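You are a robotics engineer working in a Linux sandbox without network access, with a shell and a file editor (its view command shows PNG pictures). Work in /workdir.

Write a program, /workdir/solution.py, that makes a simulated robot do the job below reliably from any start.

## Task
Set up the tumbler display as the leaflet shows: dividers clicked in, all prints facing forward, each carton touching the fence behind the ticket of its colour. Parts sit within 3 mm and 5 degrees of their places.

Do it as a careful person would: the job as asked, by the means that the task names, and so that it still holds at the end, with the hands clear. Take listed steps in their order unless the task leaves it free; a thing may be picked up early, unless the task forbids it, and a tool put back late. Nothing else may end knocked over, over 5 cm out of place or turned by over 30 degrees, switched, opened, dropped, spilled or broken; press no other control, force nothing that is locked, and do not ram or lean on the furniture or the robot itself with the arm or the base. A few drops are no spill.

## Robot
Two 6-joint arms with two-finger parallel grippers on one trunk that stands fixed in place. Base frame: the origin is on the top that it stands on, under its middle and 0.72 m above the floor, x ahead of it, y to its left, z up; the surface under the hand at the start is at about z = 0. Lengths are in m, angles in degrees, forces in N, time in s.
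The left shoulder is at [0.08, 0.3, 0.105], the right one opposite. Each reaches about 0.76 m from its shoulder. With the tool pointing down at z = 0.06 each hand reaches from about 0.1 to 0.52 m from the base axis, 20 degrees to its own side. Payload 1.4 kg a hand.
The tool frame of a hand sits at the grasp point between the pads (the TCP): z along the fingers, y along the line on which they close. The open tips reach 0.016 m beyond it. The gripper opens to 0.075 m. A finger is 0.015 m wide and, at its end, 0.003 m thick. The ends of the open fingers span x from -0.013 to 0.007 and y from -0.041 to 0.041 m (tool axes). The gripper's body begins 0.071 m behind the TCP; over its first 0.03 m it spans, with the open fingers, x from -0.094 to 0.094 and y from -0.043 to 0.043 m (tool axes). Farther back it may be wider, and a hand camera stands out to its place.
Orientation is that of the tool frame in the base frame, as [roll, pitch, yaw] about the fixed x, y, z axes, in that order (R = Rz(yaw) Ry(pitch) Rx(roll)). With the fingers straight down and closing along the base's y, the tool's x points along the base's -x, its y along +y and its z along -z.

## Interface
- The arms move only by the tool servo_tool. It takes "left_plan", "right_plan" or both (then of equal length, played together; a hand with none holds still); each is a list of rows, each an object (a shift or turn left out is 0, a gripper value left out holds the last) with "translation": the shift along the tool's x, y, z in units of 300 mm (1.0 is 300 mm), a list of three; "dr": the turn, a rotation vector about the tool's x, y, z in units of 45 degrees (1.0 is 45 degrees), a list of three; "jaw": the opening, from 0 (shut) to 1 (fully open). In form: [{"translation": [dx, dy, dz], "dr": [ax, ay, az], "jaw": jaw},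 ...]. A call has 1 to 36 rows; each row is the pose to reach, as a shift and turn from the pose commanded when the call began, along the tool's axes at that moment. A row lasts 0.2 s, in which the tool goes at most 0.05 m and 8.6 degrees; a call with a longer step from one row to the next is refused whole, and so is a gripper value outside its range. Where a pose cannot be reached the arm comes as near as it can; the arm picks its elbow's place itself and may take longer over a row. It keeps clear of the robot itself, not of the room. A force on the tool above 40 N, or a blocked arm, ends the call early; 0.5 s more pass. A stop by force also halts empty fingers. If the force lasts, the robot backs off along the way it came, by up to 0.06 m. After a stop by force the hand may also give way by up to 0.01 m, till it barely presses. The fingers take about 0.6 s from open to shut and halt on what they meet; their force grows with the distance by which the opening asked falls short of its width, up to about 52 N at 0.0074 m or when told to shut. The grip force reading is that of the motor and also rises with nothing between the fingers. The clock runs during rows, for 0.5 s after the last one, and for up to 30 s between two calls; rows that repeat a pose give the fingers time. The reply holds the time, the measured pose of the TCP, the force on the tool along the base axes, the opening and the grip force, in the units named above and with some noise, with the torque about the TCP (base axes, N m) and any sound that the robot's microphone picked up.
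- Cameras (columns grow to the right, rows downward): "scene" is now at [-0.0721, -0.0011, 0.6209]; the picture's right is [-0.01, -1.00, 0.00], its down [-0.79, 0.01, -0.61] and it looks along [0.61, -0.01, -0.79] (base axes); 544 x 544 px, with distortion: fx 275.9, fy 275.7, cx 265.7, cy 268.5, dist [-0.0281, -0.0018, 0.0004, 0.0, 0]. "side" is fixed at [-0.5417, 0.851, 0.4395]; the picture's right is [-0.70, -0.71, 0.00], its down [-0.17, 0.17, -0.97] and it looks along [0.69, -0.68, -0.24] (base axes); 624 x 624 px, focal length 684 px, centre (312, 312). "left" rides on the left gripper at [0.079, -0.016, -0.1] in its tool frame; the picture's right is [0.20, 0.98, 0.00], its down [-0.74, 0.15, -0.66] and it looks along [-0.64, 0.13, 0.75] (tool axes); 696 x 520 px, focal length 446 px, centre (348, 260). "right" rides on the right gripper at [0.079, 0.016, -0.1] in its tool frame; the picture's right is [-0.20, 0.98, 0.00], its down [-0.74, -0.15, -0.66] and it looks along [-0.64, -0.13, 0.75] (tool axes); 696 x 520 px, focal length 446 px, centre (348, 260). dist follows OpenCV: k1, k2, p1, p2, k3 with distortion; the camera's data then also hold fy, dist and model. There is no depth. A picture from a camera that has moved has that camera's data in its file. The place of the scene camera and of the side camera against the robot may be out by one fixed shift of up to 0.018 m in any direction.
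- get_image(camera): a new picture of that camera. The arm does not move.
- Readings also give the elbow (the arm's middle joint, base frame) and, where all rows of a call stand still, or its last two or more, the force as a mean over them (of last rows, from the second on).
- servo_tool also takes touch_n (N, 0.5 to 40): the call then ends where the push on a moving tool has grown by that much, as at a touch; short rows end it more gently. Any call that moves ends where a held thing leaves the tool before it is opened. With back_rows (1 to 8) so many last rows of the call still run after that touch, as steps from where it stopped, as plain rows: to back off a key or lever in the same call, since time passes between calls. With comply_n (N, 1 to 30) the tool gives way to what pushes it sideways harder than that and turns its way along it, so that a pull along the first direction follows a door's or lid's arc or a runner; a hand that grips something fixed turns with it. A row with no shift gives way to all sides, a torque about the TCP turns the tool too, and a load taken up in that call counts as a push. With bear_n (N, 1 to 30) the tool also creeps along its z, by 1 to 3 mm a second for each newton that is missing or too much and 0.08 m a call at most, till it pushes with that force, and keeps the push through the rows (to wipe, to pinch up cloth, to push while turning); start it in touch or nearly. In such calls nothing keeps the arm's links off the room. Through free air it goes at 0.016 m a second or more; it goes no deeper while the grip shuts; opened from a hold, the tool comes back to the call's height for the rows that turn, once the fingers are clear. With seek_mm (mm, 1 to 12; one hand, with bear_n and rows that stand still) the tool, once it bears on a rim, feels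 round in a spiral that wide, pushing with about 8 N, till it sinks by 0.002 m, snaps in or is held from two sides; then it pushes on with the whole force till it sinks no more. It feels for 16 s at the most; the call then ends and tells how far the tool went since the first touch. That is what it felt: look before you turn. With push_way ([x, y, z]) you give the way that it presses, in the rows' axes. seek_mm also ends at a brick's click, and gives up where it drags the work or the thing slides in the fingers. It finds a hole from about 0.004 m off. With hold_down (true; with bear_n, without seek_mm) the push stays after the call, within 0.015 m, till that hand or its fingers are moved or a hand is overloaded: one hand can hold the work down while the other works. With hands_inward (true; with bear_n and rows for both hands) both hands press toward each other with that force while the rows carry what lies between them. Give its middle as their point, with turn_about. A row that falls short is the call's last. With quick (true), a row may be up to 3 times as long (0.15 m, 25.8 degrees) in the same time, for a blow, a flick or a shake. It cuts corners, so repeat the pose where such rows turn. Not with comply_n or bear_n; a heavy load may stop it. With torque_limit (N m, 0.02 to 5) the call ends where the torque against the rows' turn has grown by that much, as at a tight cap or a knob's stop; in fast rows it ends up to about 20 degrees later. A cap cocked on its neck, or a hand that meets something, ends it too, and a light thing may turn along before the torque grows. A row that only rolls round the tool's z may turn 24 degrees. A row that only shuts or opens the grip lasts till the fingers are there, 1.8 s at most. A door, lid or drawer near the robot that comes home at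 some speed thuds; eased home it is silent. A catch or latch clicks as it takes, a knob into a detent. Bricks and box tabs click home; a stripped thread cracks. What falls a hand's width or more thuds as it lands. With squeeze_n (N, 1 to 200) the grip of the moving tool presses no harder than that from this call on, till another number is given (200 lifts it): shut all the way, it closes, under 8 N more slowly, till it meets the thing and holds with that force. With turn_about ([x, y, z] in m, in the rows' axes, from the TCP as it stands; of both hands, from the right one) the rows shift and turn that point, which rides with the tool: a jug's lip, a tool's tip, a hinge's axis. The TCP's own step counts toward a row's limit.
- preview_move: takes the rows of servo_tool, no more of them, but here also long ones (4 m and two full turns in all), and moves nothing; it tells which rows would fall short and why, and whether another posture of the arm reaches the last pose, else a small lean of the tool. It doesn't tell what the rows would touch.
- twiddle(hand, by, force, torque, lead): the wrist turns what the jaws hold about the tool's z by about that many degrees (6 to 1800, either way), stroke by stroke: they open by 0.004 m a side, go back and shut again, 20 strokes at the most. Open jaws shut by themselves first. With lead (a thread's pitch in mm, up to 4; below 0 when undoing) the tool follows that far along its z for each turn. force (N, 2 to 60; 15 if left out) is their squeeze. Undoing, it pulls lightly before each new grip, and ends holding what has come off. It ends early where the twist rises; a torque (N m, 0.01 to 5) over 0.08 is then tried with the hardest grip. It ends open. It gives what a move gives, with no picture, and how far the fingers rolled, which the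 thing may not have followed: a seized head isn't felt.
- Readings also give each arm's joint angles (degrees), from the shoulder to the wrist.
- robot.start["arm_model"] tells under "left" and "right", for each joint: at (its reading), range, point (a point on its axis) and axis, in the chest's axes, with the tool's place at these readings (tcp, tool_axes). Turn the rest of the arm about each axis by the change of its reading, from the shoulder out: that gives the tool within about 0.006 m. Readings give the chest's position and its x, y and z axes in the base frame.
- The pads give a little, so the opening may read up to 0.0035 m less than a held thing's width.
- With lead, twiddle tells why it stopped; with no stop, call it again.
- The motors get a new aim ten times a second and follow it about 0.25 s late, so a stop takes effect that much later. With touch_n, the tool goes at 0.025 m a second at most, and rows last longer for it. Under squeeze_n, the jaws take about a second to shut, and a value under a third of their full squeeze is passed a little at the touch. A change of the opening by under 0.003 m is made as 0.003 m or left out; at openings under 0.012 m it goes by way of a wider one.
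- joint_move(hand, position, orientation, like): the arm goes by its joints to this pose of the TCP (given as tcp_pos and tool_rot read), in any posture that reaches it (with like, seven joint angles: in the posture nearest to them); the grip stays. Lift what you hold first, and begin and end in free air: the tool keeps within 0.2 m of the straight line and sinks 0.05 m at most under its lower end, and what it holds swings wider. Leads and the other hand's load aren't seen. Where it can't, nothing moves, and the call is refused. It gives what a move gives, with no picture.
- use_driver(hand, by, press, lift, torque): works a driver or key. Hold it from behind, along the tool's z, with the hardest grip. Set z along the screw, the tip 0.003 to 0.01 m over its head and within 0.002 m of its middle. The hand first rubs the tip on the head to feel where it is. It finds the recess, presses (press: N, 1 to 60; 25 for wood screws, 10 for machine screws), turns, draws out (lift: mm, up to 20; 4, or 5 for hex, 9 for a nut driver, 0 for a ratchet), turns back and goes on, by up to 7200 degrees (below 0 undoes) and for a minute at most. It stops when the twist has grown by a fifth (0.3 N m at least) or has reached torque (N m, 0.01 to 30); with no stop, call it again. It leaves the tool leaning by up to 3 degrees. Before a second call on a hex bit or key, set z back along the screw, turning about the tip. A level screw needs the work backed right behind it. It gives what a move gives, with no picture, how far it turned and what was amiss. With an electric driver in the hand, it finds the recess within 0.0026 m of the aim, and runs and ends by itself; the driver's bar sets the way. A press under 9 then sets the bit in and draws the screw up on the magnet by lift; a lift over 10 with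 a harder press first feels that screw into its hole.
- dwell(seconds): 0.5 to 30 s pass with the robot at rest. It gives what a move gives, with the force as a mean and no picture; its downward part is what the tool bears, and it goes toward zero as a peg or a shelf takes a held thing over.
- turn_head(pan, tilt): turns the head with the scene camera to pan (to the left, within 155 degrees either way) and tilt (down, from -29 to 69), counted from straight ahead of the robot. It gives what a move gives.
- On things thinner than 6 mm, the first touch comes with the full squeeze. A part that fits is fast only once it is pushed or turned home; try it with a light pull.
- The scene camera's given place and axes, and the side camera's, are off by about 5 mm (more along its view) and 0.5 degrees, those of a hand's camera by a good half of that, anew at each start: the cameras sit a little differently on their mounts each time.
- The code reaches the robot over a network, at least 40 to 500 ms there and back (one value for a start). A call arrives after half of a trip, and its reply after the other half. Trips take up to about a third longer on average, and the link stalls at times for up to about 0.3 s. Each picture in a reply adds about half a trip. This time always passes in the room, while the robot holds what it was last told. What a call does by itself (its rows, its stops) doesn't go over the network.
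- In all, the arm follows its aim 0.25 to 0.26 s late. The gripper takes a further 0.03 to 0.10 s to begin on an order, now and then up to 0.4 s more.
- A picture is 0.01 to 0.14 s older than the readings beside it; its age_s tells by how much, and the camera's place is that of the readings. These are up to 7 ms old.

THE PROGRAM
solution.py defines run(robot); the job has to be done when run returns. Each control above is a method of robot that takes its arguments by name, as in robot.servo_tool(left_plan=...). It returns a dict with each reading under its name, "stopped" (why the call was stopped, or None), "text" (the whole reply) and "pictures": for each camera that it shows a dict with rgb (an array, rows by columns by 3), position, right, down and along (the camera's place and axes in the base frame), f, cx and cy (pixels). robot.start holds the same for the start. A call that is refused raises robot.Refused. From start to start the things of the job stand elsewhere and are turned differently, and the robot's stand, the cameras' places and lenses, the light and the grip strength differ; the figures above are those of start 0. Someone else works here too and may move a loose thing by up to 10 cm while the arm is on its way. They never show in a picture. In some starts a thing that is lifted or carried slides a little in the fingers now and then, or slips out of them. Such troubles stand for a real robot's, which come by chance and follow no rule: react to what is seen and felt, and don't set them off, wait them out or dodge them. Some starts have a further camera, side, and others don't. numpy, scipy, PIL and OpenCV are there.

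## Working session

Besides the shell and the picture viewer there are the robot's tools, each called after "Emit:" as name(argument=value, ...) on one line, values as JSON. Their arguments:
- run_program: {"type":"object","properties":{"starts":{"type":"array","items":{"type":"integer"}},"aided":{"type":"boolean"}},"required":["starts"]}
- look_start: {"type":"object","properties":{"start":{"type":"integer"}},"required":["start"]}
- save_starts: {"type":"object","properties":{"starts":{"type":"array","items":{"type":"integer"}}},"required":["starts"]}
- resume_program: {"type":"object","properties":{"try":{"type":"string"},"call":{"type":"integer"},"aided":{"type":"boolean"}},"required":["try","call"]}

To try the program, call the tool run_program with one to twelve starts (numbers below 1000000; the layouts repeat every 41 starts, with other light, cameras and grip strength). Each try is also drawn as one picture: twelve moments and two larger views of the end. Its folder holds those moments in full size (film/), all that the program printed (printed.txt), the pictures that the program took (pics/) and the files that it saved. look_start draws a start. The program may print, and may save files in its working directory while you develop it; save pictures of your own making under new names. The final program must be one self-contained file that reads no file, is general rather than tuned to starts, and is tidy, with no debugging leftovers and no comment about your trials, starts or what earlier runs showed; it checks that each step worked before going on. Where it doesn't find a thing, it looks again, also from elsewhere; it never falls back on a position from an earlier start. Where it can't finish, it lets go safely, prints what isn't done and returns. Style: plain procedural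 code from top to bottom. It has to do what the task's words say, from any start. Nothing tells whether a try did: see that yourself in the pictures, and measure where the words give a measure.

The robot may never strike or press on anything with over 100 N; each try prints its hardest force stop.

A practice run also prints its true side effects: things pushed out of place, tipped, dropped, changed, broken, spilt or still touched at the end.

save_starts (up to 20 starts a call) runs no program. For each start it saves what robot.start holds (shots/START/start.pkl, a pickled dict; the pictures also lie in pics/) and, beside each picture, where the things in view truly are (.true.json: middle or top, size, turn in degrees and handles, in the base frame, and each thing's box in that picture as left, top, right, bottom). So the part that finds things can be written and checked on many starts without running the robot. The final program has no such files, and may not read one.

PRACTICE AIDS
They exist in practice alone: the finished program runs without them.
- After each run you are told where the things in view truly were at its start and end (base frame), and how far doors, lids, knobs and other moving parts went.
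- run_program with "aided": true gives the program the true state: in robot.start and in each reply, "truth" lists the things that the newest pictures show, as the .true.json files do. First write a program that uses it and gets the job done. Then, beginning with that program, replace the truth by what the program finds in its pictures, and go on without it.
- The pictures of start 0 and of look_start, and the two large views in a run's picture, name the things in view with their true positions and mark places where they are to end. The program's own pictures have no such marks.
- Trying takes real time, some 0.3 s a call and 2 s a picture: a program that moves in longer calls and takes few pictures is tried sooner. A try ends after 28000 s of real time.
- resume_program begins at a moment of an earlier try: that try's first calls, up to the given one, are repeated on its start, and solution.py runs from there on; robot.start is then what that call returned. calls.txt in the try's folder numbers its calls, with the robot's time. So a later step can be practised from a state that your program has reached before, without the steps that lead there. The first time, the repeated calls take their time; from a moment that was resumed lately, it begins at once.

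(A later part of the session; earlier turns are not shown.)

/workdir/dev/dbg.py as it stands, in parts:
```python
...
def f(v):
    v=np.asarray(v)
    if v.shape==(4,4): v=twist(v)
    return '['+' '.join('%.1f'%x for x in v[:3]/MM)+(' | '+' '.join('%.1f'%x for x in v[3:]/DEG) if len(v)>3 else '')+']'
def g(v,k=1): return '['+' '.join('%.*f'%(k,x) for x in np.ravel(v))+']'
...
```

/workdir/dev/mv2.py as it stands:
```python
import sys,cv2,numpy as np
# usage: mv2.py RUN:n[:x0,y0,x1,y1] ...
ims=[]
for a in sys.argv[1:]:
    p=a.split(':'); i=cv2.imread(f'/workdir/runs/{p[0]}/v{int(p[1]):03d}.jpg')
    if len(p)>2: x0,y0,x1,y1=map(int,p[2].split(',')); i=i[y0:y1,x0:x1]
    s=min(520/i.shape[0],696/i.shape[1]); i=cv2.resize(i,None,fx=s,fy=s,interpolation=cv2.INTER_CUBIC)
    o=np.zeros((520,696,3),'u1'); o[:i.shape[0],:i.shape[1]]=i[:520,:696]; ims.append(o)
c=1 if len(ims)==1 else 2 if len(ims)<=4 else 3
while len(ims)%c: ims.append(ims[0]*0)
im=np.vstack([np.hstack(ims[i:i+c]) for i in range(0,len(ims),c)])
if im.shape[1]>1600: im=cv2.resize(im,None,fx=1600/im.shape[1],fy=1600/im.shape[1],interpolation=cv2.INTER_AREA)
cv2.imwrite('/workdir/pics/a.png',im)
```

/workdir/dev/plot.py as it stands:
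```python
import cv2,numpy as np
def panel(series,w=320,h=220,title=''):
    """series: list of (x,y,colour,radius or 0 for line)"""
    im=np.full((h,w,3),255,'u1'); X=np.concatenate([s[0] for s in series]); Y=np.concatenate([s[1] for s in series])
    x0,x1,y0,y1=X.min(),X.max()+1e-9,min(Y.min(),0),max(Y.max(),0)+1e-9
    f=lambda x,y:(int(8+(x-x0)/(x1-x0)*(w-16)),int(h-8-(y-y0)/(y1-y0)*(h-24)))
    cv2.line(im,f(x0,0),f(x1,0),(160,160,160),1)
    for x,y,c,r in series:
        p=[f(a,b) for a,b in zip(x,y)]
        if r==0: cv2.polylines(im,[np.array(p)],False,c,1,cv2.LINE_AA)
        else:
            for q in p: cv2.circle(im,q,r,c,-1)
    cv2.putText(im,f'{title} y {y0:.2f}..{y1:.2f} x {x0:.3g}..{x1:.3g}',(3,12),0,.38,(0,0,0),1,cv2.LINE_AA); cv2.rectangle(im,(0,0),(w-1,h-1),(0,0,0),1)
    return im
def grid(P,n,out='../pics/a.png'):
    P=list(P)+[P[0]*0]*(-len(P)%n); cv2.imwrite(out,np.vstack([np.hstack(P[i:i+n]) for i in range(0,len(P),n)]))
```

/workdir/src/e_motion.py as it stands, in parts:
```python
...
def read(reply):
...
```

```bash
cd /workdir; cat src/f_search.py; python3 dev/mv2.py 039_start252:183 039_start252:184 039_start252:185 039_start252:196 039_start252:198 039_start252:199 039_start252:202 039_start252:204 039_start252:206
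```

```text
# ---------------------------------------------------------------- finding things anywhere on the table

# Ranges of hue (degrees) and of saturation.
PAINTS = {'green': (100, 165, 0.3, 1), 'red': (345, 16, 0.45, 1), 'slate': (185, 275, 0.03, 0.33),
          'yellow': (39, 64, 0.48, 1), 'pink': (310, 358, 0.2, 0.7), 'blue': (192, 225, 0.33, 1),
          'wood': (18, 38, 0.42, 0.85), 'table': (15, 55, 0.17, 0.5), 'white': (0, 359.9, 0, 0.2)}


def spots(xs, ys, zs):
    return np.array(np.meshgrid(xs, ys, zs)).reshape(3, -1).T * MM


def marks_of(name):
    """Points on a thing with the paints that they may show. The first set is the most telling."""
    if 'carton' in name:
        return [([name.split()[0]], spots((-22, 0, 22), (-22, 0, 22), [125.2])),
                ([name.split()[0]], np.vstack([spots((-28.2, 28.2), (-22, 22), (10, 40, 70, 100)),
                                               spots((-22, 22), (-28.2, 28.2), (10, 40, 70, 100))]))]
    return {'deck': [(['red'], spots(range(-115, 116, 23), (-82, -68), [18.2])),
                     (['slate'], spots((-115, -66, 0, 66, 115), (-40, -10, 20, 50), [18.2]))],
            'header rack': [(['green'], spots(range(-96, 97, 32), [-2.2], (50, 85, 120, 150, 188))),
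                            (['wood'], spots(range(-105, 106, 35), (-58.2, -22), [21.2]))],
            'divider rack': [(['wood'], np.vstack([spots((-50.2, 50.2), range(-70, 71, 20), [10]),
                                                   spots((-30, 0, 30), (-70, -40, 0, 40, 70), [15.7])])),
                             (['white'], spots((-42, 0, 42), (-60, -20, 20, 60), [62.2])),
                             (['table'], np.vstack([spots((-75, 75), (-60, 0, 60), [1]), spots((-30, 30), (-105, 105), [1])]))],
            'ticket rack': [(list(LANES), spots(np.add.outer((-62, 0, 62), (-19, 0, 19)).ravel(), [-1.7], (20, 39))),
                            (['wood'], spots(range(-90, 91, 20), [-13.2], (4, 12)))],
            'leaflet stand': [(['white'], carry(LEAFLET_LEAN, spots(range(-200, 201, 50), [-2], range(15, 300, 46)))),
                              (['table'], np.vstack([spots(range(-200, 201, 40), [-20], [1]), spots((-230, 230), (0, 20), [1])]))]}[name]


def painted(view, paints):
    """Where the picture shows one of these paints."""
    hue, saturation, value = cv2.split(cv2.cvtColor(view['rgb'] / 255, cv2.COLOR_RGB2HSV))
    out = np.zeros(hue.shape, bool)
    for paint in paints:
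        first, last, least, most = PAINTS[paint]
        out |= (((hue - first) % 360 <= (last - first) % 360) & (saturation >= least) & (saturation <= most)
                & (value > np.median(value) * (0.6 if paint == 'white' else 0.2)))
    return out


def edge_match(view, uv, normals, reach):
    """From 1 for points on an edge of their direction in the picture to 0 for those a reach away."""
    ways = np.rint(np.arctan2(normals[..., 1], normals[..., 0]) * WAYS / np.pi).astype(int) % WAYS
    far = pixel(view['far'].transpose(1, 2, 0), uv)
    return np.maximum(0, 1 - np.take_along_axis(far, ways[..., None], -1)[..., 0] / reach)


def guesses(view, model, marks, near, within):
    """Poses on the table, not far from a point, at which the marks fall on their paints and the model on edges."""
    camera, masks = pose_of(view['camera']), [painted(view, paints) for paints, _ in marks]
    pixels = np.argwhere(masks[0] & (view['free'] > 1))[:, ::-1]
    pixels = pixels[RANDOM.integers(len(pixels), size=100000)] if len(pixels) else pixels
    rays = np.c_[pixels, np.ones(len(pixels))] @ inv(view['K']).T @ camera[:3, :3].T
    yaw, points = RANDOM.uniform(-np.pi, np.pi, len(rays)), marks[0][1][RANDOM.integers(len(marks[0][1]), size=len(rays))]
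    lengths = (points[:, 2] - camera[2, 3]) / np.minimum(rays[:, 2], -0.01)
    tries = np.c_[(camera[:3, 3] + rays * lengths[:, None] - carry(turn(2, yaw), points[:, None])[:, 0])[:, :2], yaw]
    tries = tries[norm(tries[:, :2] - near, axis=1) < within][:20000]
    some = RANDOM.permutation(np.flatnonzero(model['points'][:, 2] > 0.003))[:60]
    ends = np.array([model['points'][some], model['points'][some] + model['ways'][some] * 2 * MM], np.float32)
    for reach in (12, 8, 5) if len(tries) else ():
        if reach < 12:
            tries = np.vstack([tries, np.repeat(tries, 60, 0) + RANDOM.normal(size=(60 * len(tries), 3)) * reach * (MM, MM, DEG)])
        poses = (inv(camera) @ place(*tries.T)).astype(np.float32)
        uv, ahead = (project(view, carry(poses, points)) for points in ends)
        score = 0.1 + edge_match(view, uv, (ahead - uv)[..., ::-1] * (1, -1), reach).mean(1)
        for mask, (_, points) in zip(masks, marks):
            points = carry(poses, points.astype(np.float32))
            uv = project(view, points)
            score *= (0.05 + np.where(points[..., 2] < pixel(view['free'], uv), pixel(mask, uv), 0.3).mean(1)) ** 0.7
        rest, tries = tries[np.argsort(-score)[:3000]], []
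        while len(rest) and len(tries) < 60:
            tries.append(rest[0])
            rest = rest[np.hypot(norm(rest[:, :2] - rest[0, :2], axis=1) / 0.015, wrap(rest[:, 2] - rest[0, 2]) / 0.3) > 1]
        tries = np.array(tries)
    return place(*tries.T)


def search(view, name, near=(0.3, 0), within=0.75):
    """Looks for a thing that stands on the table within a distance of a point. Gives its pose, or None."""
    camera, marks, kind = pose_of(view['camera']), marks_of(name), 'carton' if 'carton' in name else name
    riders = riders_of(name)
    solids = [(SHAPES[kind], np.eye(4))] + [(THINGS[part]['shape'], THINGS[part]['at']) for part in riders]
    if name not in THINGS:
        solids += [(SHAPES[part.split()[0]], at) for part, at in RACKS.get(name, {}).items()]
    model, own = joined(solids), [box(at, *part) for solid, at in solids for part in solid['blocks']]
    others = boxes_of([thing for thing in THINGS if thing != name and thing not in riders])
    masks, found = [painted(view, paints) for paints, _ in marks], []

    def rating(T, share=None):
        boxes, seen_as = own + [(to_box @ T, half) for to_box, half in others], inv(camera) @ T
        if share is None:
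            k, uv, normals = in_sight(view, model, seen_as, boxes)
            share = edge_match(view, uv, normals, 6).sum() / (len(k) + 10)
        for mask, (_, points) in zip(masks, marks):
            at = carry(seen_as, points)
            uv = project(view, at)
            seen = (at[:, 2] < pixel(view['free'], uv)) & ~hidden(points, inv(seen_as)[:3, 3], boxes)
            share *= ((pixel(mask, uv[seen]).sum() + 0.3) / (seen.sum() + 1.5)) ** (1 / len(marks))
        return share

    poses = [T for T in guesses(view, model, marks, near, within) if gap(carry(T, model['points'][::9]), 0, others) > -0.015]
    for T in sorted(poses, key=rating, reverse=True)[:6]:
        spread = np.diag([8 * MM, 8 * MM, 3 * MM, 1 * DEG, 1 * DEG, 7 * DEG])
        z, _, share, seen = fit(view, model, inv(camera) @ T, spread, own + [(to_box @ T, half) for to_box, half in others])
        T = T @ nudge(spread @ z)
        found.append((rating(T, share * seen / (seen + 10)), place(*T[:2, 3], yaw_of(T))))
    found.sort(key=lambda pair: -pair[0])
    DEV.found = found  #D
    return found[0][1] if found and found[0][0] > 0.35 else None


def visible(view, points):
    """Which of these points (base frame) the camera sees."""
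    camera = pose_of(view['camera'])
    at = carry(inv(camera), points)
    return (at[:, 2] > 0.02) & (at[:, 2] < pixel(view['free'], project(view, at))) & ~hidden(points, camera[:3, 3], boxes_of(THINGS))


def shown(view, points):
    """The pixels of those of these points that the camera sees."""
    return project(view, carry(inv(pose_of(view['camera'])), points[visible(view, points)]))


def read_print(view, name):
    """Adds what a view shows of a carton or a ticket to the votes for which of its four sides is the front.
    A carton has a pale oval in front and a bar code at the back; a ticket has a dark price in front, and a colour."""
    thing = THINGS[name]
    for side in range(0, 4, 1 if thing['kind'] == 'carton' else 2):
        face = pose_of(name) @ turn(2, side * 90 * DEG) @ shift(y=-(SIZE[thing['kind']][1] / 2 + 0.2) * MM)
        eye = (inv(face) @ pose_of(view['camera']))[:3, 3]
        if -eye[1] < 0.25 * norm(eye):
            continue
        if thing['kind'] == 'ticket':
            uv = shown(view, carry(face, spots(range(-18, 19, 2), [0], range(17, 34, 2))))
            if len(uv) > 100 and thing['on'] == 'ticket rack':
                thing['paints'] += [pixel(painted(view, [paint]), uv).mean() for paint in LANES]
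                dark, light = np.percentile(pixel(view['rgb'], uv).sum(1), (8, 75))
                thing['votes'][[side, 2 - side]] += np.array([2, -2]) * (0.6 - dark / light) * (np.ptp(uv, axis=0).min() > 14)
            continue
        tints = [np.log(pixel(view['rgb'], shown(view, carry(face, spots(xs, [0], zs)))) + 8) for xs, zs in
                 (((-20, -14, 14, 20), (96, 101, 118)), ((-18, 18), (45, 52, 59, 66)), ((-15, -5, 5, 15), (13, 17)))]
        plain, oval, bars = (tint - tint.mean(1, keepdims=True) for tint in tints)
        for front, patch in ((side, oval), ((side + 2) % 4, bars)):
            if len(plain) > 2 and len(patch) > 2:
                paint = np.median(plain, 0)
                thing['votes'][front] += (np.clip(1 - patch @ paint / (paint @ paint), 0, 0.8).mean() - 0.3) * len(patch) / 8


def face_front(name):
    """Turns a carton's or a ticket's frame to its front, as the votes stand. Tells whether they are clear."""
    thing = THINGS[name]
    front = thing['votes'].argmax()
    if front:
        displace(name, (0, 0, 0, 0, 0, front * 90 * DEG), ON_TABLE if thing['kind'] == 'carton' else IN_SLOT)
        thing['votes'] = np.roll(thing['votes'], -front)
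    return thing['votes'][0] > thing['votes'][1:].max() + 0.3
```

View /workdir/pics/a.png

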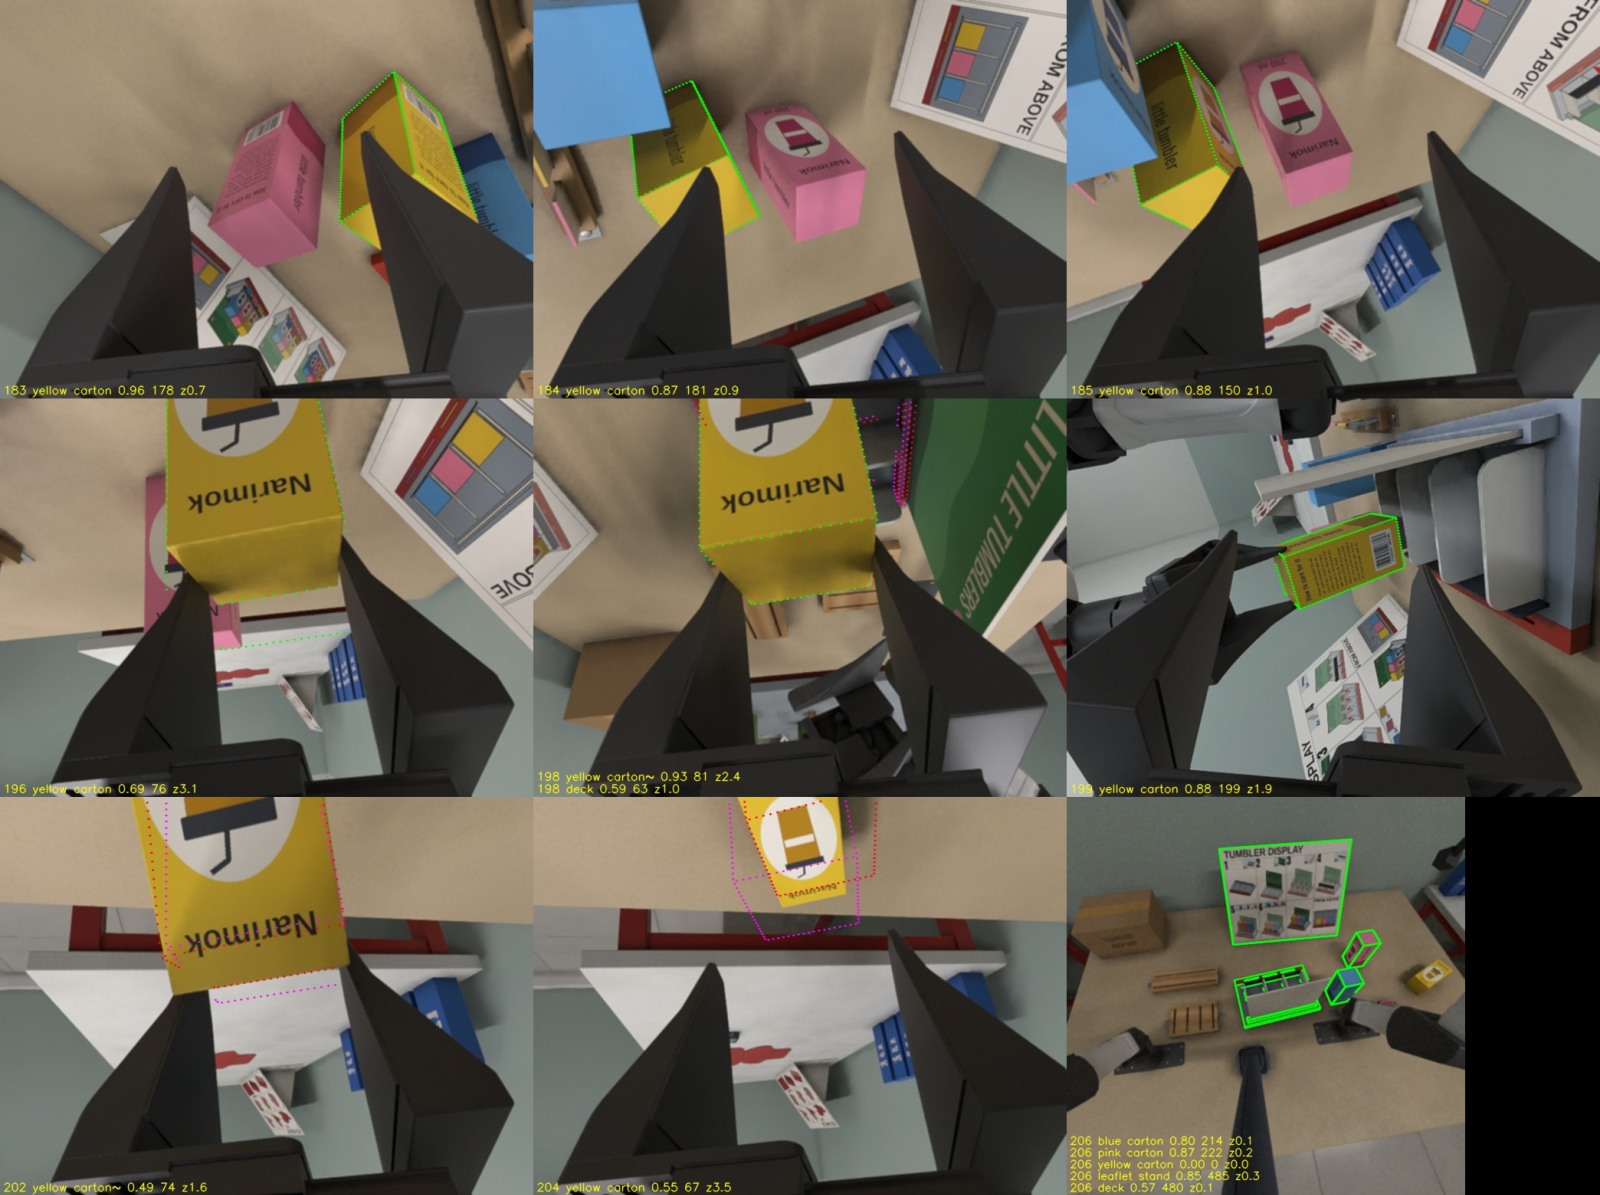

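```bash
cd /workdir/dev; cat load.py rp.py; ls ../runs/039_start252 | grep -v '^v' | head -30; python3 - <<'E'
exec(open('load.py').read())
for eye,s in pickle.load(open('../runs/039_start252/trouble1.pkl','rb')):
    t=s[0]['yellow carton']; print(eye,s[3],s[4],g(t['votes'],2),t['on'],f(t['at']))
E
```

```text
OFFLINE=1
import glob,pickle,time,sys
exec(''.join(open(n).read() for n in sorted(glob.glob('/workdir/src/[a-y]_*.py')))+open('/workdir/dev/dbg.py').read())
np.set_printoptions(precision=2,suppress=True,linewidth=190)
from plot import *
import os; os.makedirs('/workdir/pics/v',exist_ok=True); DEV.out='/workdir/pics/v'
import json
from PIL import Image
def pics(run):
    out=[]
    for fn in sorted(glob.glob(f'../runs/{run}/pics/*.png')):
        if os.path.basename(fn).startswith('000'): continue
        j=json.load(open(fn[:-4]+'.json')); j['rgb']=np.array(Image.open(fn).convert('RGB')); j['eye']=fn.split('_')[-1][:-4]; out.append(j)
    return out
calls.txt
film
film.png
log.pkl
out.txt
pics
printed.txt
solution.py
trouble1.pkl
trouble2.pkl
trouble3.pkl
trouble4.pkl
trouble5.pkl
trouble6.pkl
trouble7.pkl
trouble8.pkl
trouble9.pkl
right 158 186 [0.26 0.00 0.30 0.00] None [214.2 -386.9 -0.0 | 0.0 0.0 -160.8]
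right 159 187 [0.18 0.00 0.30 0.00] right [26.8 0.0 101.4 | 119.3 -119.3 -15.6]
right 160 188 [0.12 0.00 0.30 0.00] right [26.4 -0.0 101.8 | 118.7 -119.3 -16.0]
scene 161 188 [0.12 0.00 0.30 0.00] right [26.4 -0.0 101.8 | 118.7 -119.3 -16.0]
right 162 190 [-0.45 -0.10 -0.00 0.49] None [356.0 -291.1 0.0 | 0.0 0.0 -79.2]
scene 163 190 [-0.45 -0.10 -0.00 0.49] None [356.0 -291.1 0.0 | 0.0 0.0 -79.2]
right 164 192 [-0.85 -0.15 -0.27 0.96] None [353.2 -291.0 -0.0 | 0.0 0.0 -79.5]
right 165 193 [-0.85 -0.15 -0.27 0.96] None [353.2 -291.0 -0.0 | 0.0 0.0 -79.5]
right 166 194 [-0.85 -0.15 -0.27 1.15] None [353.1 -290.9 -0.0 | 0.0 0.0 -79.4]
right 167 195 [-0.85 -0.15 -0.27 1.52] right [52.6 0.0 89.4 | -0.0 -149.9 -0.0]
left 168 196 [-0.85 -0.15 -0.27 1.70] right [51.6 0.3 97.6 | 0.4 -151.3 -0.0]
right 169 196 [-0.85 -0.15 -0.27 1.70] right [51.6 0.3 97.6 | 0.4 -151.3 -0.0]
now 170 199 [-0.85 -0.37 -0.27 2.20] right [63.0 0.5 115.7 | 1.0 -150.9 -0.0]
```

```bash
cd /workdir; grep -n 'yellow' runs/039_start252/out.txt | head -20 | cut -c1-160;  python3 dev/mv2.py 039_start252:186 039_start252:188 039_start252:189 039_start252:191 039_start252:193 039_start252:195
```

```text
11:  find yellow carton [0.43 0.43 0.43] [204.9 -379.0 0.0 | 0.0 0.0 20.5]
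12:    v3 scene yellow carton ok 0.71/214 z=0.1 [0.5 -1.8 -0.1 | 0.0 -0.0 -0.6]
85:  ticket ticket 1 yellow [0.0 0.0 0.0] [0.00 0.00 0.00 0.00]
90:    v17 scene yellow carton ok 0.99/58 z=0.4 [0.1 -0.3 -0.1 | 0.0 -0.0 -0.2]
209:    v71 scene yellow carton ok 0.91/160 z=0.4 [0.1 0.0 -0.1 | 0.0 -0.0 -0.1]
264:    v86 scene yellow carton ok 0.90/160 z=0.3 [0.1 -0.0 -0.1 | 0.0 -0.0 -0.0]
322:    v100 scene yellow carton ok 0.92/120 z=0.3 [0.1 -0.0 -0.1 | 0.0 -0.0 0.0]
379:    v115 scene yellow carton ok 0.90/160 z=0.2 [0.1 -0.0 -0.0 | 0.0 -0.0 -0.0]
506:    v170 scene yellow carton ok 0.91/160 z=0.1 [0.0 -0.0 -0.0 | 0.0 -0.0 -0.0]
559:    v182 scene yellow carton ok 0.91/160 z=0.2 [0.0 -0.0 -0.0 | 0.0 -0.0 -0.0]
564:    watch right ('yellow carton',) 17 [1.69 1.77 1.81]
566:    v183 right yellow carton ok 0.96/178 z=0.7 [-1.7 -0.9 0.3 | -0.6 0.4 0.0]
567:    watch right ('yellow carton',) 16 [1.75 2.00 2.09]
569:    v184 right yellow carton ok 0.87/181 z=0.9 [-1.2 -0.3 0.2 | -0.3 0.2 -0.4]
570:    watch right ('yellow carton',) 21 [1.71 1.74 1.74]
572:    v185 right yellow carton ok 0.88/150 z=1.0 [2.2 1.2 0.9 | -0.0 -0.5 -0.3]
573:TURN yellow carton right [355.4 -292.2 0.0 | 0.0 0.0 -79.0]
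575:    v186 right yellow carton ok 0.92/116 z=1.0 [0.3 1.4 -0.4 | 0.4 0.2 0.3]
576:    v187 right yellow carton ok 0.94/116 z=0.6 [-0.1 0.6 0.5 | 0.1 -0.0 -0.0]
578:    v188 right yellow carton ok 0.95/81 z=1.0 [0.0 0.5 -0.2 | -0.5 0.1 0.3]
```

View /workdir/pics/a.png

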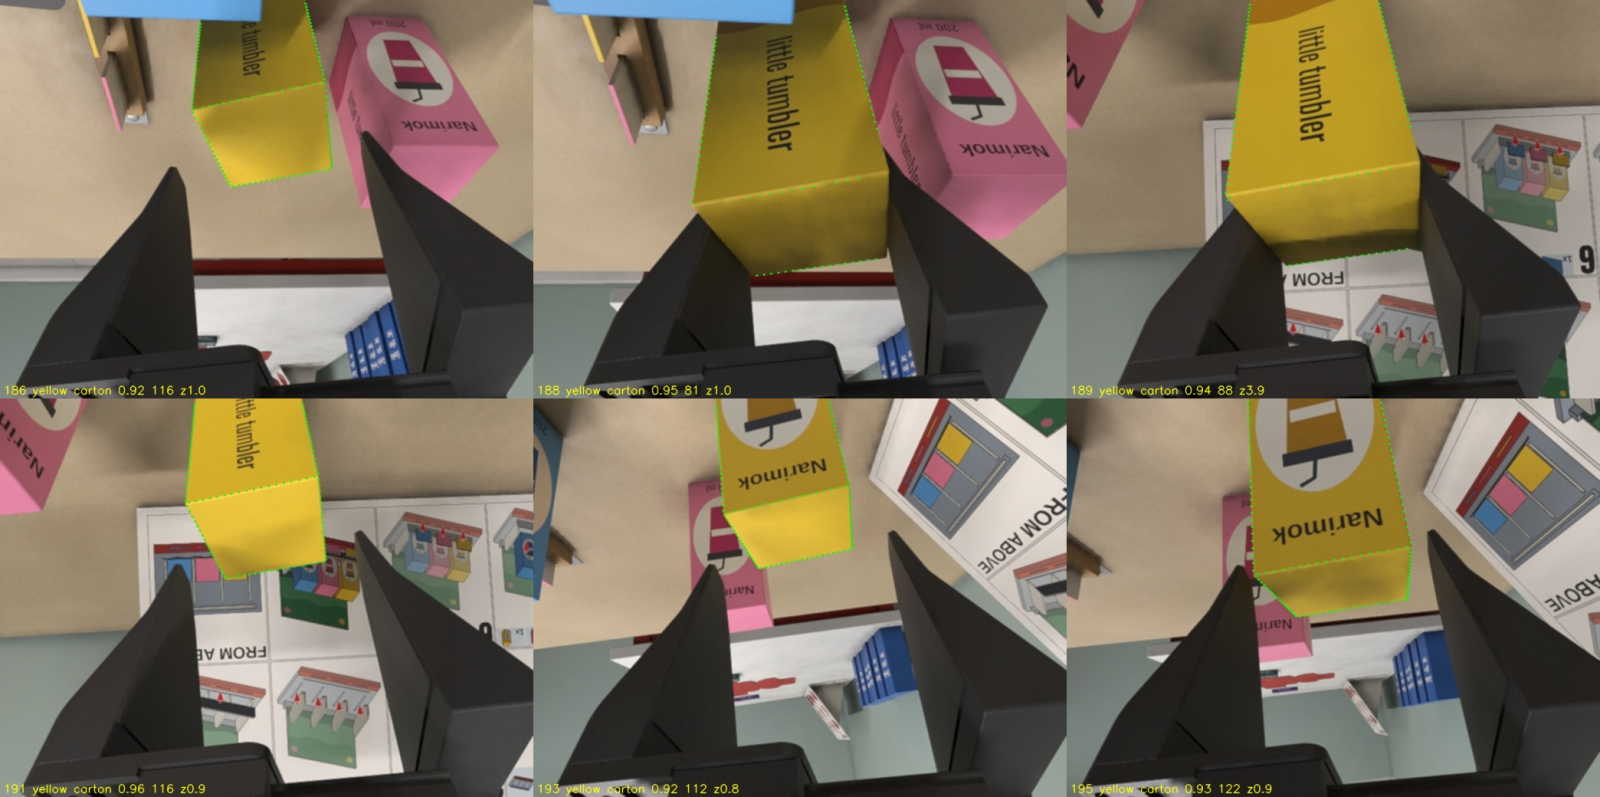

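```bash
cd /workdir; sed -n '55,86p;1150,1250p' runs/039_start262/out.txt | cut -c1-190 | grep -v 'scene deck\|scene leaflet'
```

```text
    v7 right header rack MISS 0.00/0 z=0.0 [0.0 0.0 0.0 | 0.0 0.0 -0.0]
    v7 right yellow carton MISS 0.00/0 z=0.0 [0.0 0.0 0.0 | -0.0 0.0 -0.0]
    v7 right pink carton MISS 0.00/0 z=0.1 [0.4 0.5 -0.0 | 0.0 -0.0 -0.1]
    v7 right deck ok 0.80/57 z=1.2 [17.0 -4.1 10.1 | 0.6 -1.0 -1.9]
    v7 right leaflet stand MISS 0.00/0 z=0.0 [0.0 0.0 0.0 | 0.0 -0.0 -0.0]
    v7 right divider rack MISS 0.00/0 z=0.0 [-0.0 0.0 0.0 | -0.0 -0.0 0.0]
    v7 right blue carton ok 0.99/27 z=1.8 [1.7 -6.4 -0.9 | 0.2 0.2 0.5]
  find ticket rack [0.17 0.09 0.09] False
    travel right 2 gap [45 50 76 104 52] [44.6] [-25 -30 72 48 0 0] [0]
    watch left ('spot',) 200 [1.82 1.85 1.85]
    travel left 0 gap [52 94 93 78 45] [45.0] [-58 -2 100 65 -51 103] [0]
    v8 left  header rack ok 0.66/140 z=2.5 [-18.4 10.0 -10.8 | -0.8 1.1 -1.1]
    v8 left  yellow carton MISS 0.00/0 z=0.0 [-0.0 -0.0 0.0 | 0.0 0.0 -0.0]
    v8 left  pink carton MISS 0.00/0 z=0.0 [0.0 0.0 0.0 | 0.0 0.0 -0.0]
    v8 left  deck ok 0.67/122 z=3.5 [0.0 -0.4 -19.0 | -0.1 1.4 0.4]
    v8 left  leaflet stand ok 0.79/142 z=3.0 [1.1 -2.9 -2.5 | -0.1 0.1 -0.9]
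    v8 left  divider rack MISS 0.00/0 z=0.0 [0.0 0.0 0.0 | -0.0 0.0 0.0]
    v8 left  blue carton MISS 0.00/0 z=0.0 [0.0 0.0 0.0 | 0.0 0.0 0.0]
  find ticket rack [0.47 0.40 0.06] [294.6 257.0 0.0 | 0.0 0.0 -89.8]
    v8 left  ticket rack ok 0.73/57 z=0.2 [-5.1 -0.5 -0.1 | 0.0 -0.0 -1.5]
    travel left 0 gap [80 92 97 99 52] [51.9] [25 -30 72 48 0 0] [0]
    watch left ('deck',) 200 [1.06 1.09 1.15]
    travel left 1 gap [51 95 86 69 53] [43.1] [-45 27 80 79 33 -8] [0]
    v9 left  deck ok 0.89/639 z=5.8 [-18.2 -1.4 12.7 | 2.6 5.6 0.3]
    travel left 1 gap [35 80 93 105 52] [25.7] [25 -30 72 48 0 0] [0]
    watch right ('deck',) 200 [1.02 1.07 1.08]
    travel right 0 gap [41 123 124 93 60] [41.0] [53 14 98 79 8 14] [0]
    v10 right deck ok 0.87/449 z=3.5 [-28.0 -5.7 -5.9 | 0.1 2.0 0.3]
    travel right 0 gap [64 93 118 123 52] [51.9] [-25 -30 72 48 0 0] [0]
    watch left ('divider rack',) 134 [1.67 1.68 1.69]
    travel left 0 gap [46 81 102 96 51] [46.0] [-60 -33 120 79 -4 -63] [0]
    v11 left  divider rack ok 0.89/544 z=3.5 [-3.9 5.0 14.7 | 1.9 -0.4 -0.0]
    v320 left  pink carton ok 0.95/128 z=1.3 [0.0 0.1 -0.2 | 0.1 -0.1 -0.1]
    v320 left  blue carton ok 0.90/87 z=1.0 [-0.0 0.1 -0.0 | 0.0 0.1 0.0]
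  seat fence [-0.7 -0.0 -0.3 | -0.5 0.3 0.1]
  TRUE fence in deck [-0.8 -52.6 25.0] believed [-0.6 -51.9 24.7] tilt 0 yaw 179 [0.007, 0.043]
    watch left ('fence', 'deck') 80 [5.55 7.84 8.74]
    watch right ('fence', 'deck') 80 [7.79 9.12 9.50]
    watch left ('fence', 'deck') 200 [6.87 7.45 8.15]
    travel left 0 gap [51 39 33 34 44] [32.1] [-72 24 73 79 -37 92] [0]
    v321 left  deck ok 0.92/275 z=1.4 [-2.0 -1.0 4.3 | 0.1 0.3 -0.2]
    v321 left  fence ok 0.87/89 z=0.7 [-0.3 -0.0 -0.1 | -0.5 -0.0 -0.2]
  lean fence True [-0.3] 0.0751
  TRUE fence in deck [-0.8 -52.6 25.0] believed [-0.2 -51.9 25.0] tilt 0 yaw 179 [0.007, 0.043]
    watch left ('fence', 'deck') 200 [7.25 7.28 8.10]
    travel left 1 gap [45 70 79 106 100] [44.6] [-31 36 43 79 54 -94] [0]
    v322 left  deck ok 0.86/251 z=1.8 [5.5 2.3 -5.5 | -0.1 -1.2 0.3]
    v322 left  fence ok 0.91/72 z=0.9 [-0.4 0.0 -0.1 | -0.5 0.0 -0.2]
  lean fence True [-0.3] 0.0751
  TRUE fence in deck [-0.8 -52.6 25.0] believed [-0.4 -51.8 25.0] tilt 0 yaw 179 [0.007, 0.043]
REVIEW fence []
  deck ease [0.76 0.76 0.69] 1.0
PLAN ticket 1 -66 0.8899406200905697 left [0.0 0.0 34.7 | -176.5 0.0 35.1]
    travel left 0 gap [100 91 55 72 15] [15.4] [-3 -6 121 66 -22 -93] [0]
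    v324 left  ticket rack MISS 0.35/154 z=2.1 [0.2 10.0 -2.3 | 0.2 0.0 0.1]
    travel left 2 gap [30 54 54 37 15] [15.4] [-3 -6 121 66 -22 -93] [0]
    v325 left  ticket rack MISS 0.35/125 z=1.2 [3.0 5.7 -0.1 | 0.3 -0.1 0.0]
    v325 left  ticket 1 MISS 0.29/47 z=2.2 [3.7 6.8 -2.1 | -3.5 -0.0 -0.1]
RAISE 2 the ticket 1 is not where it was @ persist do_step fetch take close_on lose call 960
Trouble: the ticket 1 is not where it was
    travel left 0 gap [17 103 124 121 52] [16.5] [25 -30 72 48 0 0] [0]
    watch left ('ticket 1', 'ticket rack') 200 [4.96 6.58 7.25]
    travel left 0 gap [54 121 124 107 37] [37.3] [-23 -5 123 64 -24 60] [0]
    v327 left  ticket rack MISS 0.38/339 z=1.8 [7.6 6.7 -6.5 | 0.6 -0.1 -0.1]
    v327 left  ticket 1 MISS 0.60/70 z=4.3 [27.0 -4.8 1.7 | 8.7 1.9 0.7]
    v327 left  ticket 2 ok 0.77/65 z=1.2 [-5.9 -9.5 -4.3 | -0.0 0.5 -0.3]
    v327 left  ticket 3 ok 0.70/58 z=0.5 [0.1 -0.1 -1.0 | -0.1 0.1 -0.2]
    travel left 0 gap [47 95 124 121 52] [47.0] [25 -30 72 48 0 0] [0]
    watch right ('ticket 1', 'ticket rack') 200 [14.64 16.91 18.29]
    travel right 0 gap [48 124 117 76 50] [48.2] [70 27 83 45 1 -86] [0]
    v328 right ticket rack MISS 0.49/287 z=3.5 [18.5 -0.2 -24.1 | -2.2 -1.4 -0.1]
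    v328 right ticket 1 ok 0.81/62 z=3.8 [20.7 -1.8 -32.2 | -3.2 0.5 -0.4]
    v328 right ticket 2 ok 0.82/62 z=1.5 [0.2 1.5 -1.5 | -1.0 0.3 0.3]
    v328 right ticket 3 ok 0.78/65 z=0.7 [0.4 0.1 -0.3 | -0.2 0.2 0.1]
  deck ease [0.76 0.76 0.73] 1.0
PLAN ticket 1 -66 0.8321713396730124 left [-6.0 0.0 34.7 | -176.5 0.0 35.1]
    travel right 0 gap [64 86 123 124 52] [51.9] [-25 -30 72 48 0 0] [0]
    travel left 0 gap [52 121 124 101 15] [15.3] [-3 -6 123 64 -22 -92] [0]
    v330 left  ticket rack MISS 0.42/93 z=3.4 [11.1 2.5 -13.9 | -1.0 -2.4 0.8]
    travel left 3 gap [31 69 80 57 15] [15.3] [-3 -6 123 64 -22 -92] [0]
    v331 left  ticket rack MISS 0.37/114 z=3.2 [13.5 4.2 -8.9 | 0.9 -0.4 -0.5]
    v331 left  ticket 1 MISS 0.23/45 z=0.8 [1.7 4.8 -0.6 | -0.5 0.4 -0.4]
RAISE 3 the ticket 1 is not where it was @ persist do_step fetch take close_on lose call 975
Trouble: the ticket 1 is not where it was
    travel left 0 gap [15 102 124 121 52] [14.6] [25 -30 72 48 0 0] [0]
    watch left ('ticket 1', 'ticket rack') 200 [8.07 8.92 9.30]
    travel left 0 gap [53 104 116 110 41] [41.2] [51 -35 145 58 45 -80] [0]
    v333 left  ticket rack ok 0.60/321 z=3.8 [12.3 15.1 -3.0 | 4.7 -0.1 -0.1]
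    v333 left  ticket 1 ok 0.85/49 z=3.5 [1.0 -1.2 -5.5 | 17.7 1.2 0.5]
    v333 left  ticket 2 MISS 0.64/65 z=0.4 [-0.1 0.0 -0.4 | -0.0 0.1 0.0]
    v333 left  ticket 3 MISS 0.66/41 z=0.4 [-0.1 0.1 -0.6 | -0.1 0.0 0.0]
  deck ease [0.32 0.32 0.32] 0.7943706306964634
PLAN ticket 1 -66 0.39541766883236307 left [0.0 0.0 34.0 | -173.9 0.0 46.6]
    travel left 1 gap [49 70 73 68 13] [13.1] [-11 -3 123 66 -29 -102] [0]
    v335 left  ticket rack MISS 0.36/78 z=3.0 [8.6 4.4 -12.6 | -1.1 -0.3 -0.5]
    travel left 3 gap [31 75 81 64 13] [13.1] [-11 -3 123 66 -29 -102] [0]
    v336 left  ticket rack MISS 0.43/108 z=4.7 [2.1 22.6 12.0 | 4.0 1.1 -1.0]
    v336 left  ticket 1 MISS 0.39/56 z=2.7 [3.9 16.3 -5.1 | 0.6 -2.4 -0.0]
RAISE 4 the ticket 1 is not where it was @ persist do_step fetch take close_on lose call 986
Trouble: the ticket 1 is not where it was
    travel left 0 gap [16 99 124 121 52] [15.7] [25 -30 72 48 0 0] [0]
    watch left ('ticket 1', 'ticket rack') 200 [6.42 6.96 7.06]
    travel left 0 gap [49 97 116 88 50] [49.4] [22 -36 142 50 17 62] [0]
    v338 left  ticket rack MISS 0.50/187 z=2.9 [9.3 3.8 23.4 | 0.8 -0.3 -0.2]
    v338 left  ticket 1 ok 0.75/68 z=2.5 [6.3 9.3 23.1 | 1.5 0.9 1.1]
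    v338 left  ticket 2 MISS 0.66/31 z=1.6 [-1.0 1.1 -6.5 | -0.2 1.7 -0.7]
    v338 left  ticket 3 MISS 0.00/0 z=0.0 [0.0 0.0 0.0 | -0.0 0.0 0.0]
  deck ease [0.64 0.64 0.57] 1.0
PLAN ticket 1 -66 0.7278286922994182 left [0.0 0.0 35.4 | -178.5 0.0 23.5]
    travel left 1 gap [43 62 78 120 17] [17.1] [2 -7 123 64 -15 -88] [0]
    v340 left  ticket rack MISS 0.53/78 z=3.1 [4.4 15.7 -13.2 | -0.6 2.3 -2.7]
    travel left 3 gap [32 83 103 84 17] [17.1] [2 -7 123 64 -15 -88] [0]
    v341 left  ticket rack MISS 0.40/133 z=3.0 [-4.2 6.0 -12.1 | 0.7 2.0 -2.7]
    v341 left  ticket 1 ok 0.72/56 z=4.0 [20.8 18.1 -13.5 | -1.0 -0.5 -3.5]
    v342 left  ticket rack MISS 0.53/95 z=2.9 [-5.2 -1.3 11.8 | -0.2 -0.2 0.7]
    v342 left  ticket 1 MISS 0.43/63 z=3.6 [-0.3 7.0 -1.6 | 0.4 0.4 0.2]
RAISE 5 the ticket 1 is not where it was @ persist do_step fetch take close_on lose call 999
Trouble: the ticket 1 is not where it was
    travel left 0 gap [21 99 123 121 52] [20.9] [25 -30 72 48 0 0] [0]
```

```bash
cd /workdir; sed -n '1,54p;86,110p' runs/039_start262/out.txt | cut -c1-150 | grep -v 'MISS 0.00/0'; python3 dev/mv2.py 039_start262:3 039_start262:4 039_start262:5 039_start262:6 039_start262:7 039_start262:8
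```

```text
    v1 left  left fingers ok 0.96/130 z=1.1 [2.0 1.2 0.6 | 0.2 -0.0 -0.1]
    v2 right right fingers ok 0.96/130 z=2.4 [1.8 -1.4 -6.9 | 0.0 -0.0 0.1]
  find header rack [0.69 0.69 0.69] [323.0 193.0 0.0 | -0.0 -0.0 -90.4]
    v3 scene header rack ok 0.72/588 z=0.9 [-2.3 3.9 -7.5 | -0.4 -0.1 0.5]
  find leaflet stand [0.77 0.76 0.76] [442.9 -86.1 0.0 | -0.0 -0.0 -97.0]
    v3 scene leaflet stand ok 0.80/486 z=2.6 [-0.9 -5.7 8.6 | 0.8 -0.3 -0.4]
  find deck [0.79 0.79 0.79] [232.0 -116.5 0.0 | 0.0 0.0 -21.9]
    v3 scene deck ok 0.85/774 z=0.2 [-0.6 0.0 0.3 | -0.0 0.0 0.0]
  find divider rack [0.61 0.60 0.60] [146.7 168.6 0.0 | 0.0 0.0 -0.1]
    v3 scene divider rack ok 0.74/621 z=0.2 [0.6 0.4 0.3 | 0.0 0.0 0.0]
  find yellow carton [0.45 0.45 0.43] [345.4 -398.9 0.0 | 0.0 0.0 157.8]
    v3 scene yellow carton ok 0.72/231 z=0.1 [0.6 -0.1 -0.2 | -0.0 0.0 0.3]
  find pink carton [0.72 0.72 0.72] [203.8 -507.0 0.0 | -0.0 -0.0 -103.9]
    v3 scene pink carton ok 0.87/190 z=0.3 [0.0 -0.5 -0.6 | 0.0 0.1 -0.1]
  find blue carton [0.61 0.61 0.61] [235.3 -339.9 0.0 | 0.0 0.0 158.1]
    v3 scene blue carton ok 0.92/231 z=0.2 [-0.2 0.0 0.2 | 0.0 -0.0 -0.0]
  find ticket rack [0.12 0.07 0.07] False
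  find ticket rack [0.18 0.12 0.11] False
  find ticket rack [0.14 0.12 0.11] False
    watch right ('spot',) 200 [0.96 0.99 1.07]
    travel right 0 gap [51 105 104 48 56] [32.1] [-90 -17 121 65 -19 -58] [0]
    v4 right yellow carton MISS 0.37/68 z=1.7 [-15.2 21.2 8.0 | -1.8 0.8 -4.4]
    v4 right pink carton ok 0.96/84 z=1.8 [-20.4 8.5 -8.7 | -2.0 1.0 0.8]
  find ticket rack [0.10 0.08 0.07] False
    travel right 0 gap [70 55 104 105 52] [45.5] [-25 -30 72 48 0 0] [0]
    watch left ('spot',) 200 [0.84 0.84 0.85]
    travel left 0 gap [49 91 94 95 67] [49.4] [74 9 94 79 3 32] [0]
  find ticket rack [] False
    travel left 0 gap [69 94 94 91 52] [51.9] [25 -30 72 48 0 0] [0]
    watch left ('spot',) 116 [0.81 0.81 0.84]
    travel left 0 gap [47 90 91 70 40] [40.5] [70 -9 121 79 4 48] [0]
    v6 left  header rack MISS 0.50/27 z=1.5 [-0.2 20.0 24.1 | 3.1 -1.7 1.7]
  find ticket rack [] False
    travel left 0 gap [40 69 91 90 52] [39.6] [25 -30 72 48 0 0] [0]
    watch right ('spot',) 29 [1.05 1.07 1.08]
    travel right 1 gap [50 104 104 104 47] [43.5] [-104 0 120 79 -17 96] [0]
    v11 left  divider rack ok 0.89/544 z=3.5 [-3.9 5.0 14.7 | 1.9 -0.4 -0.0]
    watch left ('header rack',) 200 [1.83 1.90 1.99]
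    travel left 0 gap [44 63 49 47 61] [44.0] [-55 -7 105 79 -27 -70] [0]
    v12 left  header rack ok 0.88/382 z=3.1 [-12.2 -5.0 -5.9 | -1.7 0.6 1.0]
    watch left ('ticket rack',) 119 [2.63 2.87 2.94]
    travel left 1 gap [53 70 48 42 44] [39.5] [30 -43 148 47 27 72] [0]
    v13 left  ticket rack MISS 0.48/242 z=1.8 [-0.1 6.1 -2.3 | 0.5 0.5 -0.6]
    v13 left  ticket 1 MISS 0.48/69 z=1.0 [-2.6 1.5 0.4 | 1.4 0.7 -0.2]
    v13 left  ticket 2 MISS 0.60/45 z=1.4 [-7.5 1.8 -0.9 | 0.5 0.5 -0.3]
    travel left 0 gap [45 88 103 93 52] [44.8] [25 -30 72 48 0 0] [0]
    watch right ('ticket rack',) 200 [7.33 7.94 8.03]
    travel right 0 gap [50 124 113 104 42] [41.6] [41 24 71 57 -39 50] [0]
    v14 right ticket rack ok 0.75/355 z=3.7 [14.5 11.5 -18.5 | 0.5 -1.3 0.5]
    v14 right ticket 1 ok 0.72/67 z=0.4 [-0.3 -0.0 -0.7 | 0.2 -0.1 0.1]
    v14 right ticket 2 ok 0.80/65 z=0.2 [-0.2 -0.0 -0.4 | -0.1 0.1 0.0]
    v14 right ticket 3 ok 0.78/65 z=0.3 [-0.5 -0.0 -0.5 | -0.3 0.0 0.0]
    travel right 0 gap [41 104 112 124 52] [40.9] [-25 -30 72 48 0 0] [0]
    watch left ('ticket 1', 'ticket rack') 127 [8.21 8.97 10.03]
    travel left 0 gap [53 104 94 82 45] [45.1] [37 -14 121 79 44 69] [0]
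    v15 left  ticket rack MISS 0.51/365 z=1.2 [1.1 3.0 5.1 | -0.5 0.2 -0.5]
    v15 left  ticket 1 MISS 0.63/69 z=2.6 [21.1 -8.1 6.2 | -0.7 0.0 -1.0]
    v15 left  ticket 2 ok 0.73/65 z=3.6 [-30.2 12.5 -6.7 | 2.0 1.1 0.6]
    v15 left  ticket 3 MISS 0.56/65 z=0.5 [-0.4 -0.7 0.4 | 0.2 0.1 0.0]
    watch left ('ticket 2', 'ticket rack') 140 [10.59 11.35 11.79]
```

View /workdir/pics/a.png

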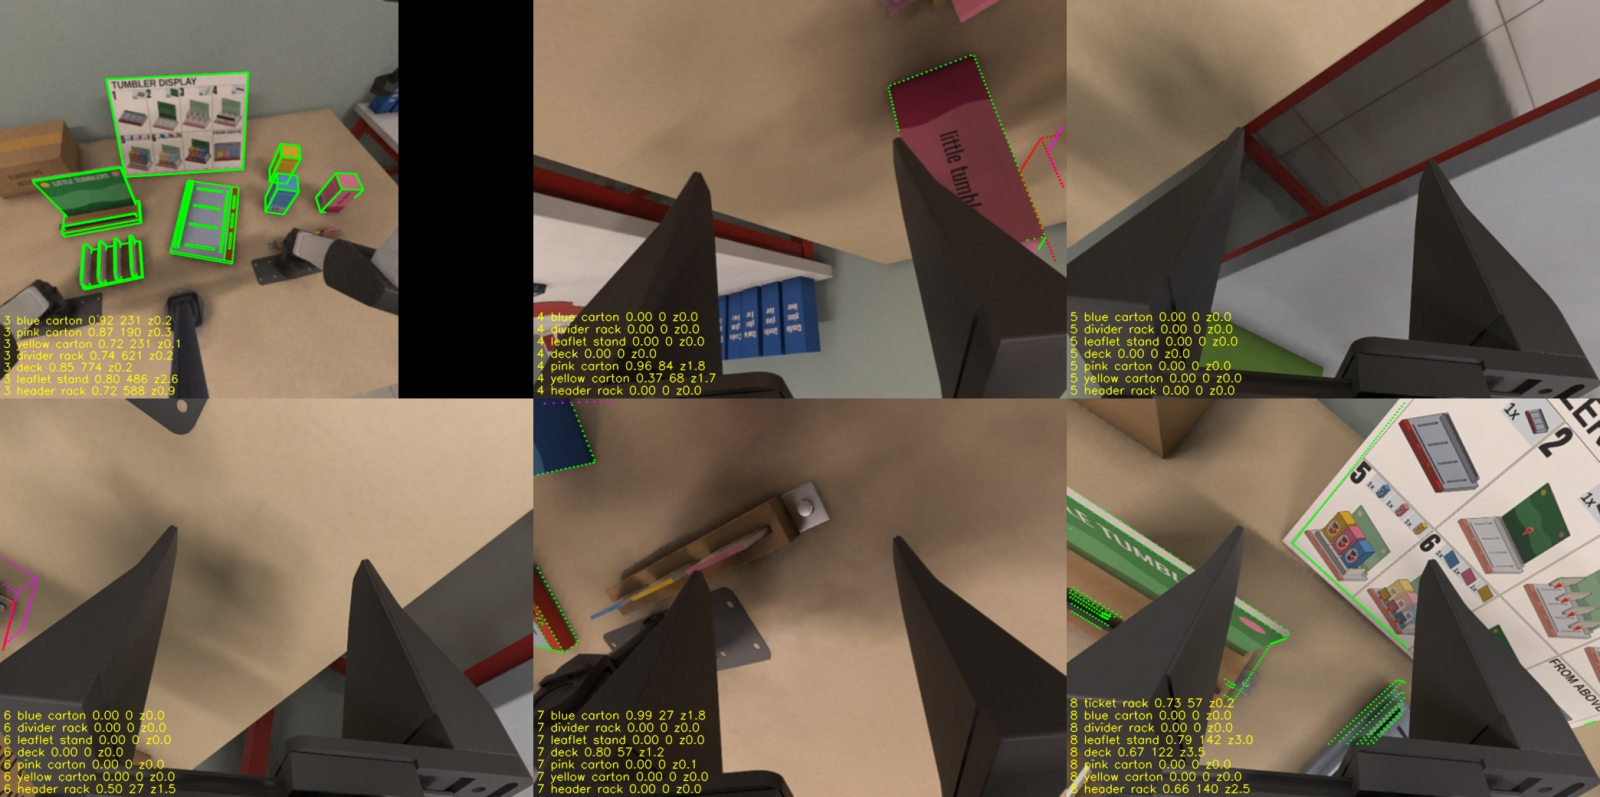

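Emit:
save_starts(starts=[262,252])

```text
shots/262: start.pkl, pics/000_scene.true.json, pics/000_right.true.json, pics/000_left.true.json, pics/000_side.true.json
shots/252: start.pkl, pics/000_scene.true.json, pics/000_right.true.json, pics/000_left.true.json, pics/000_side.true.json
```

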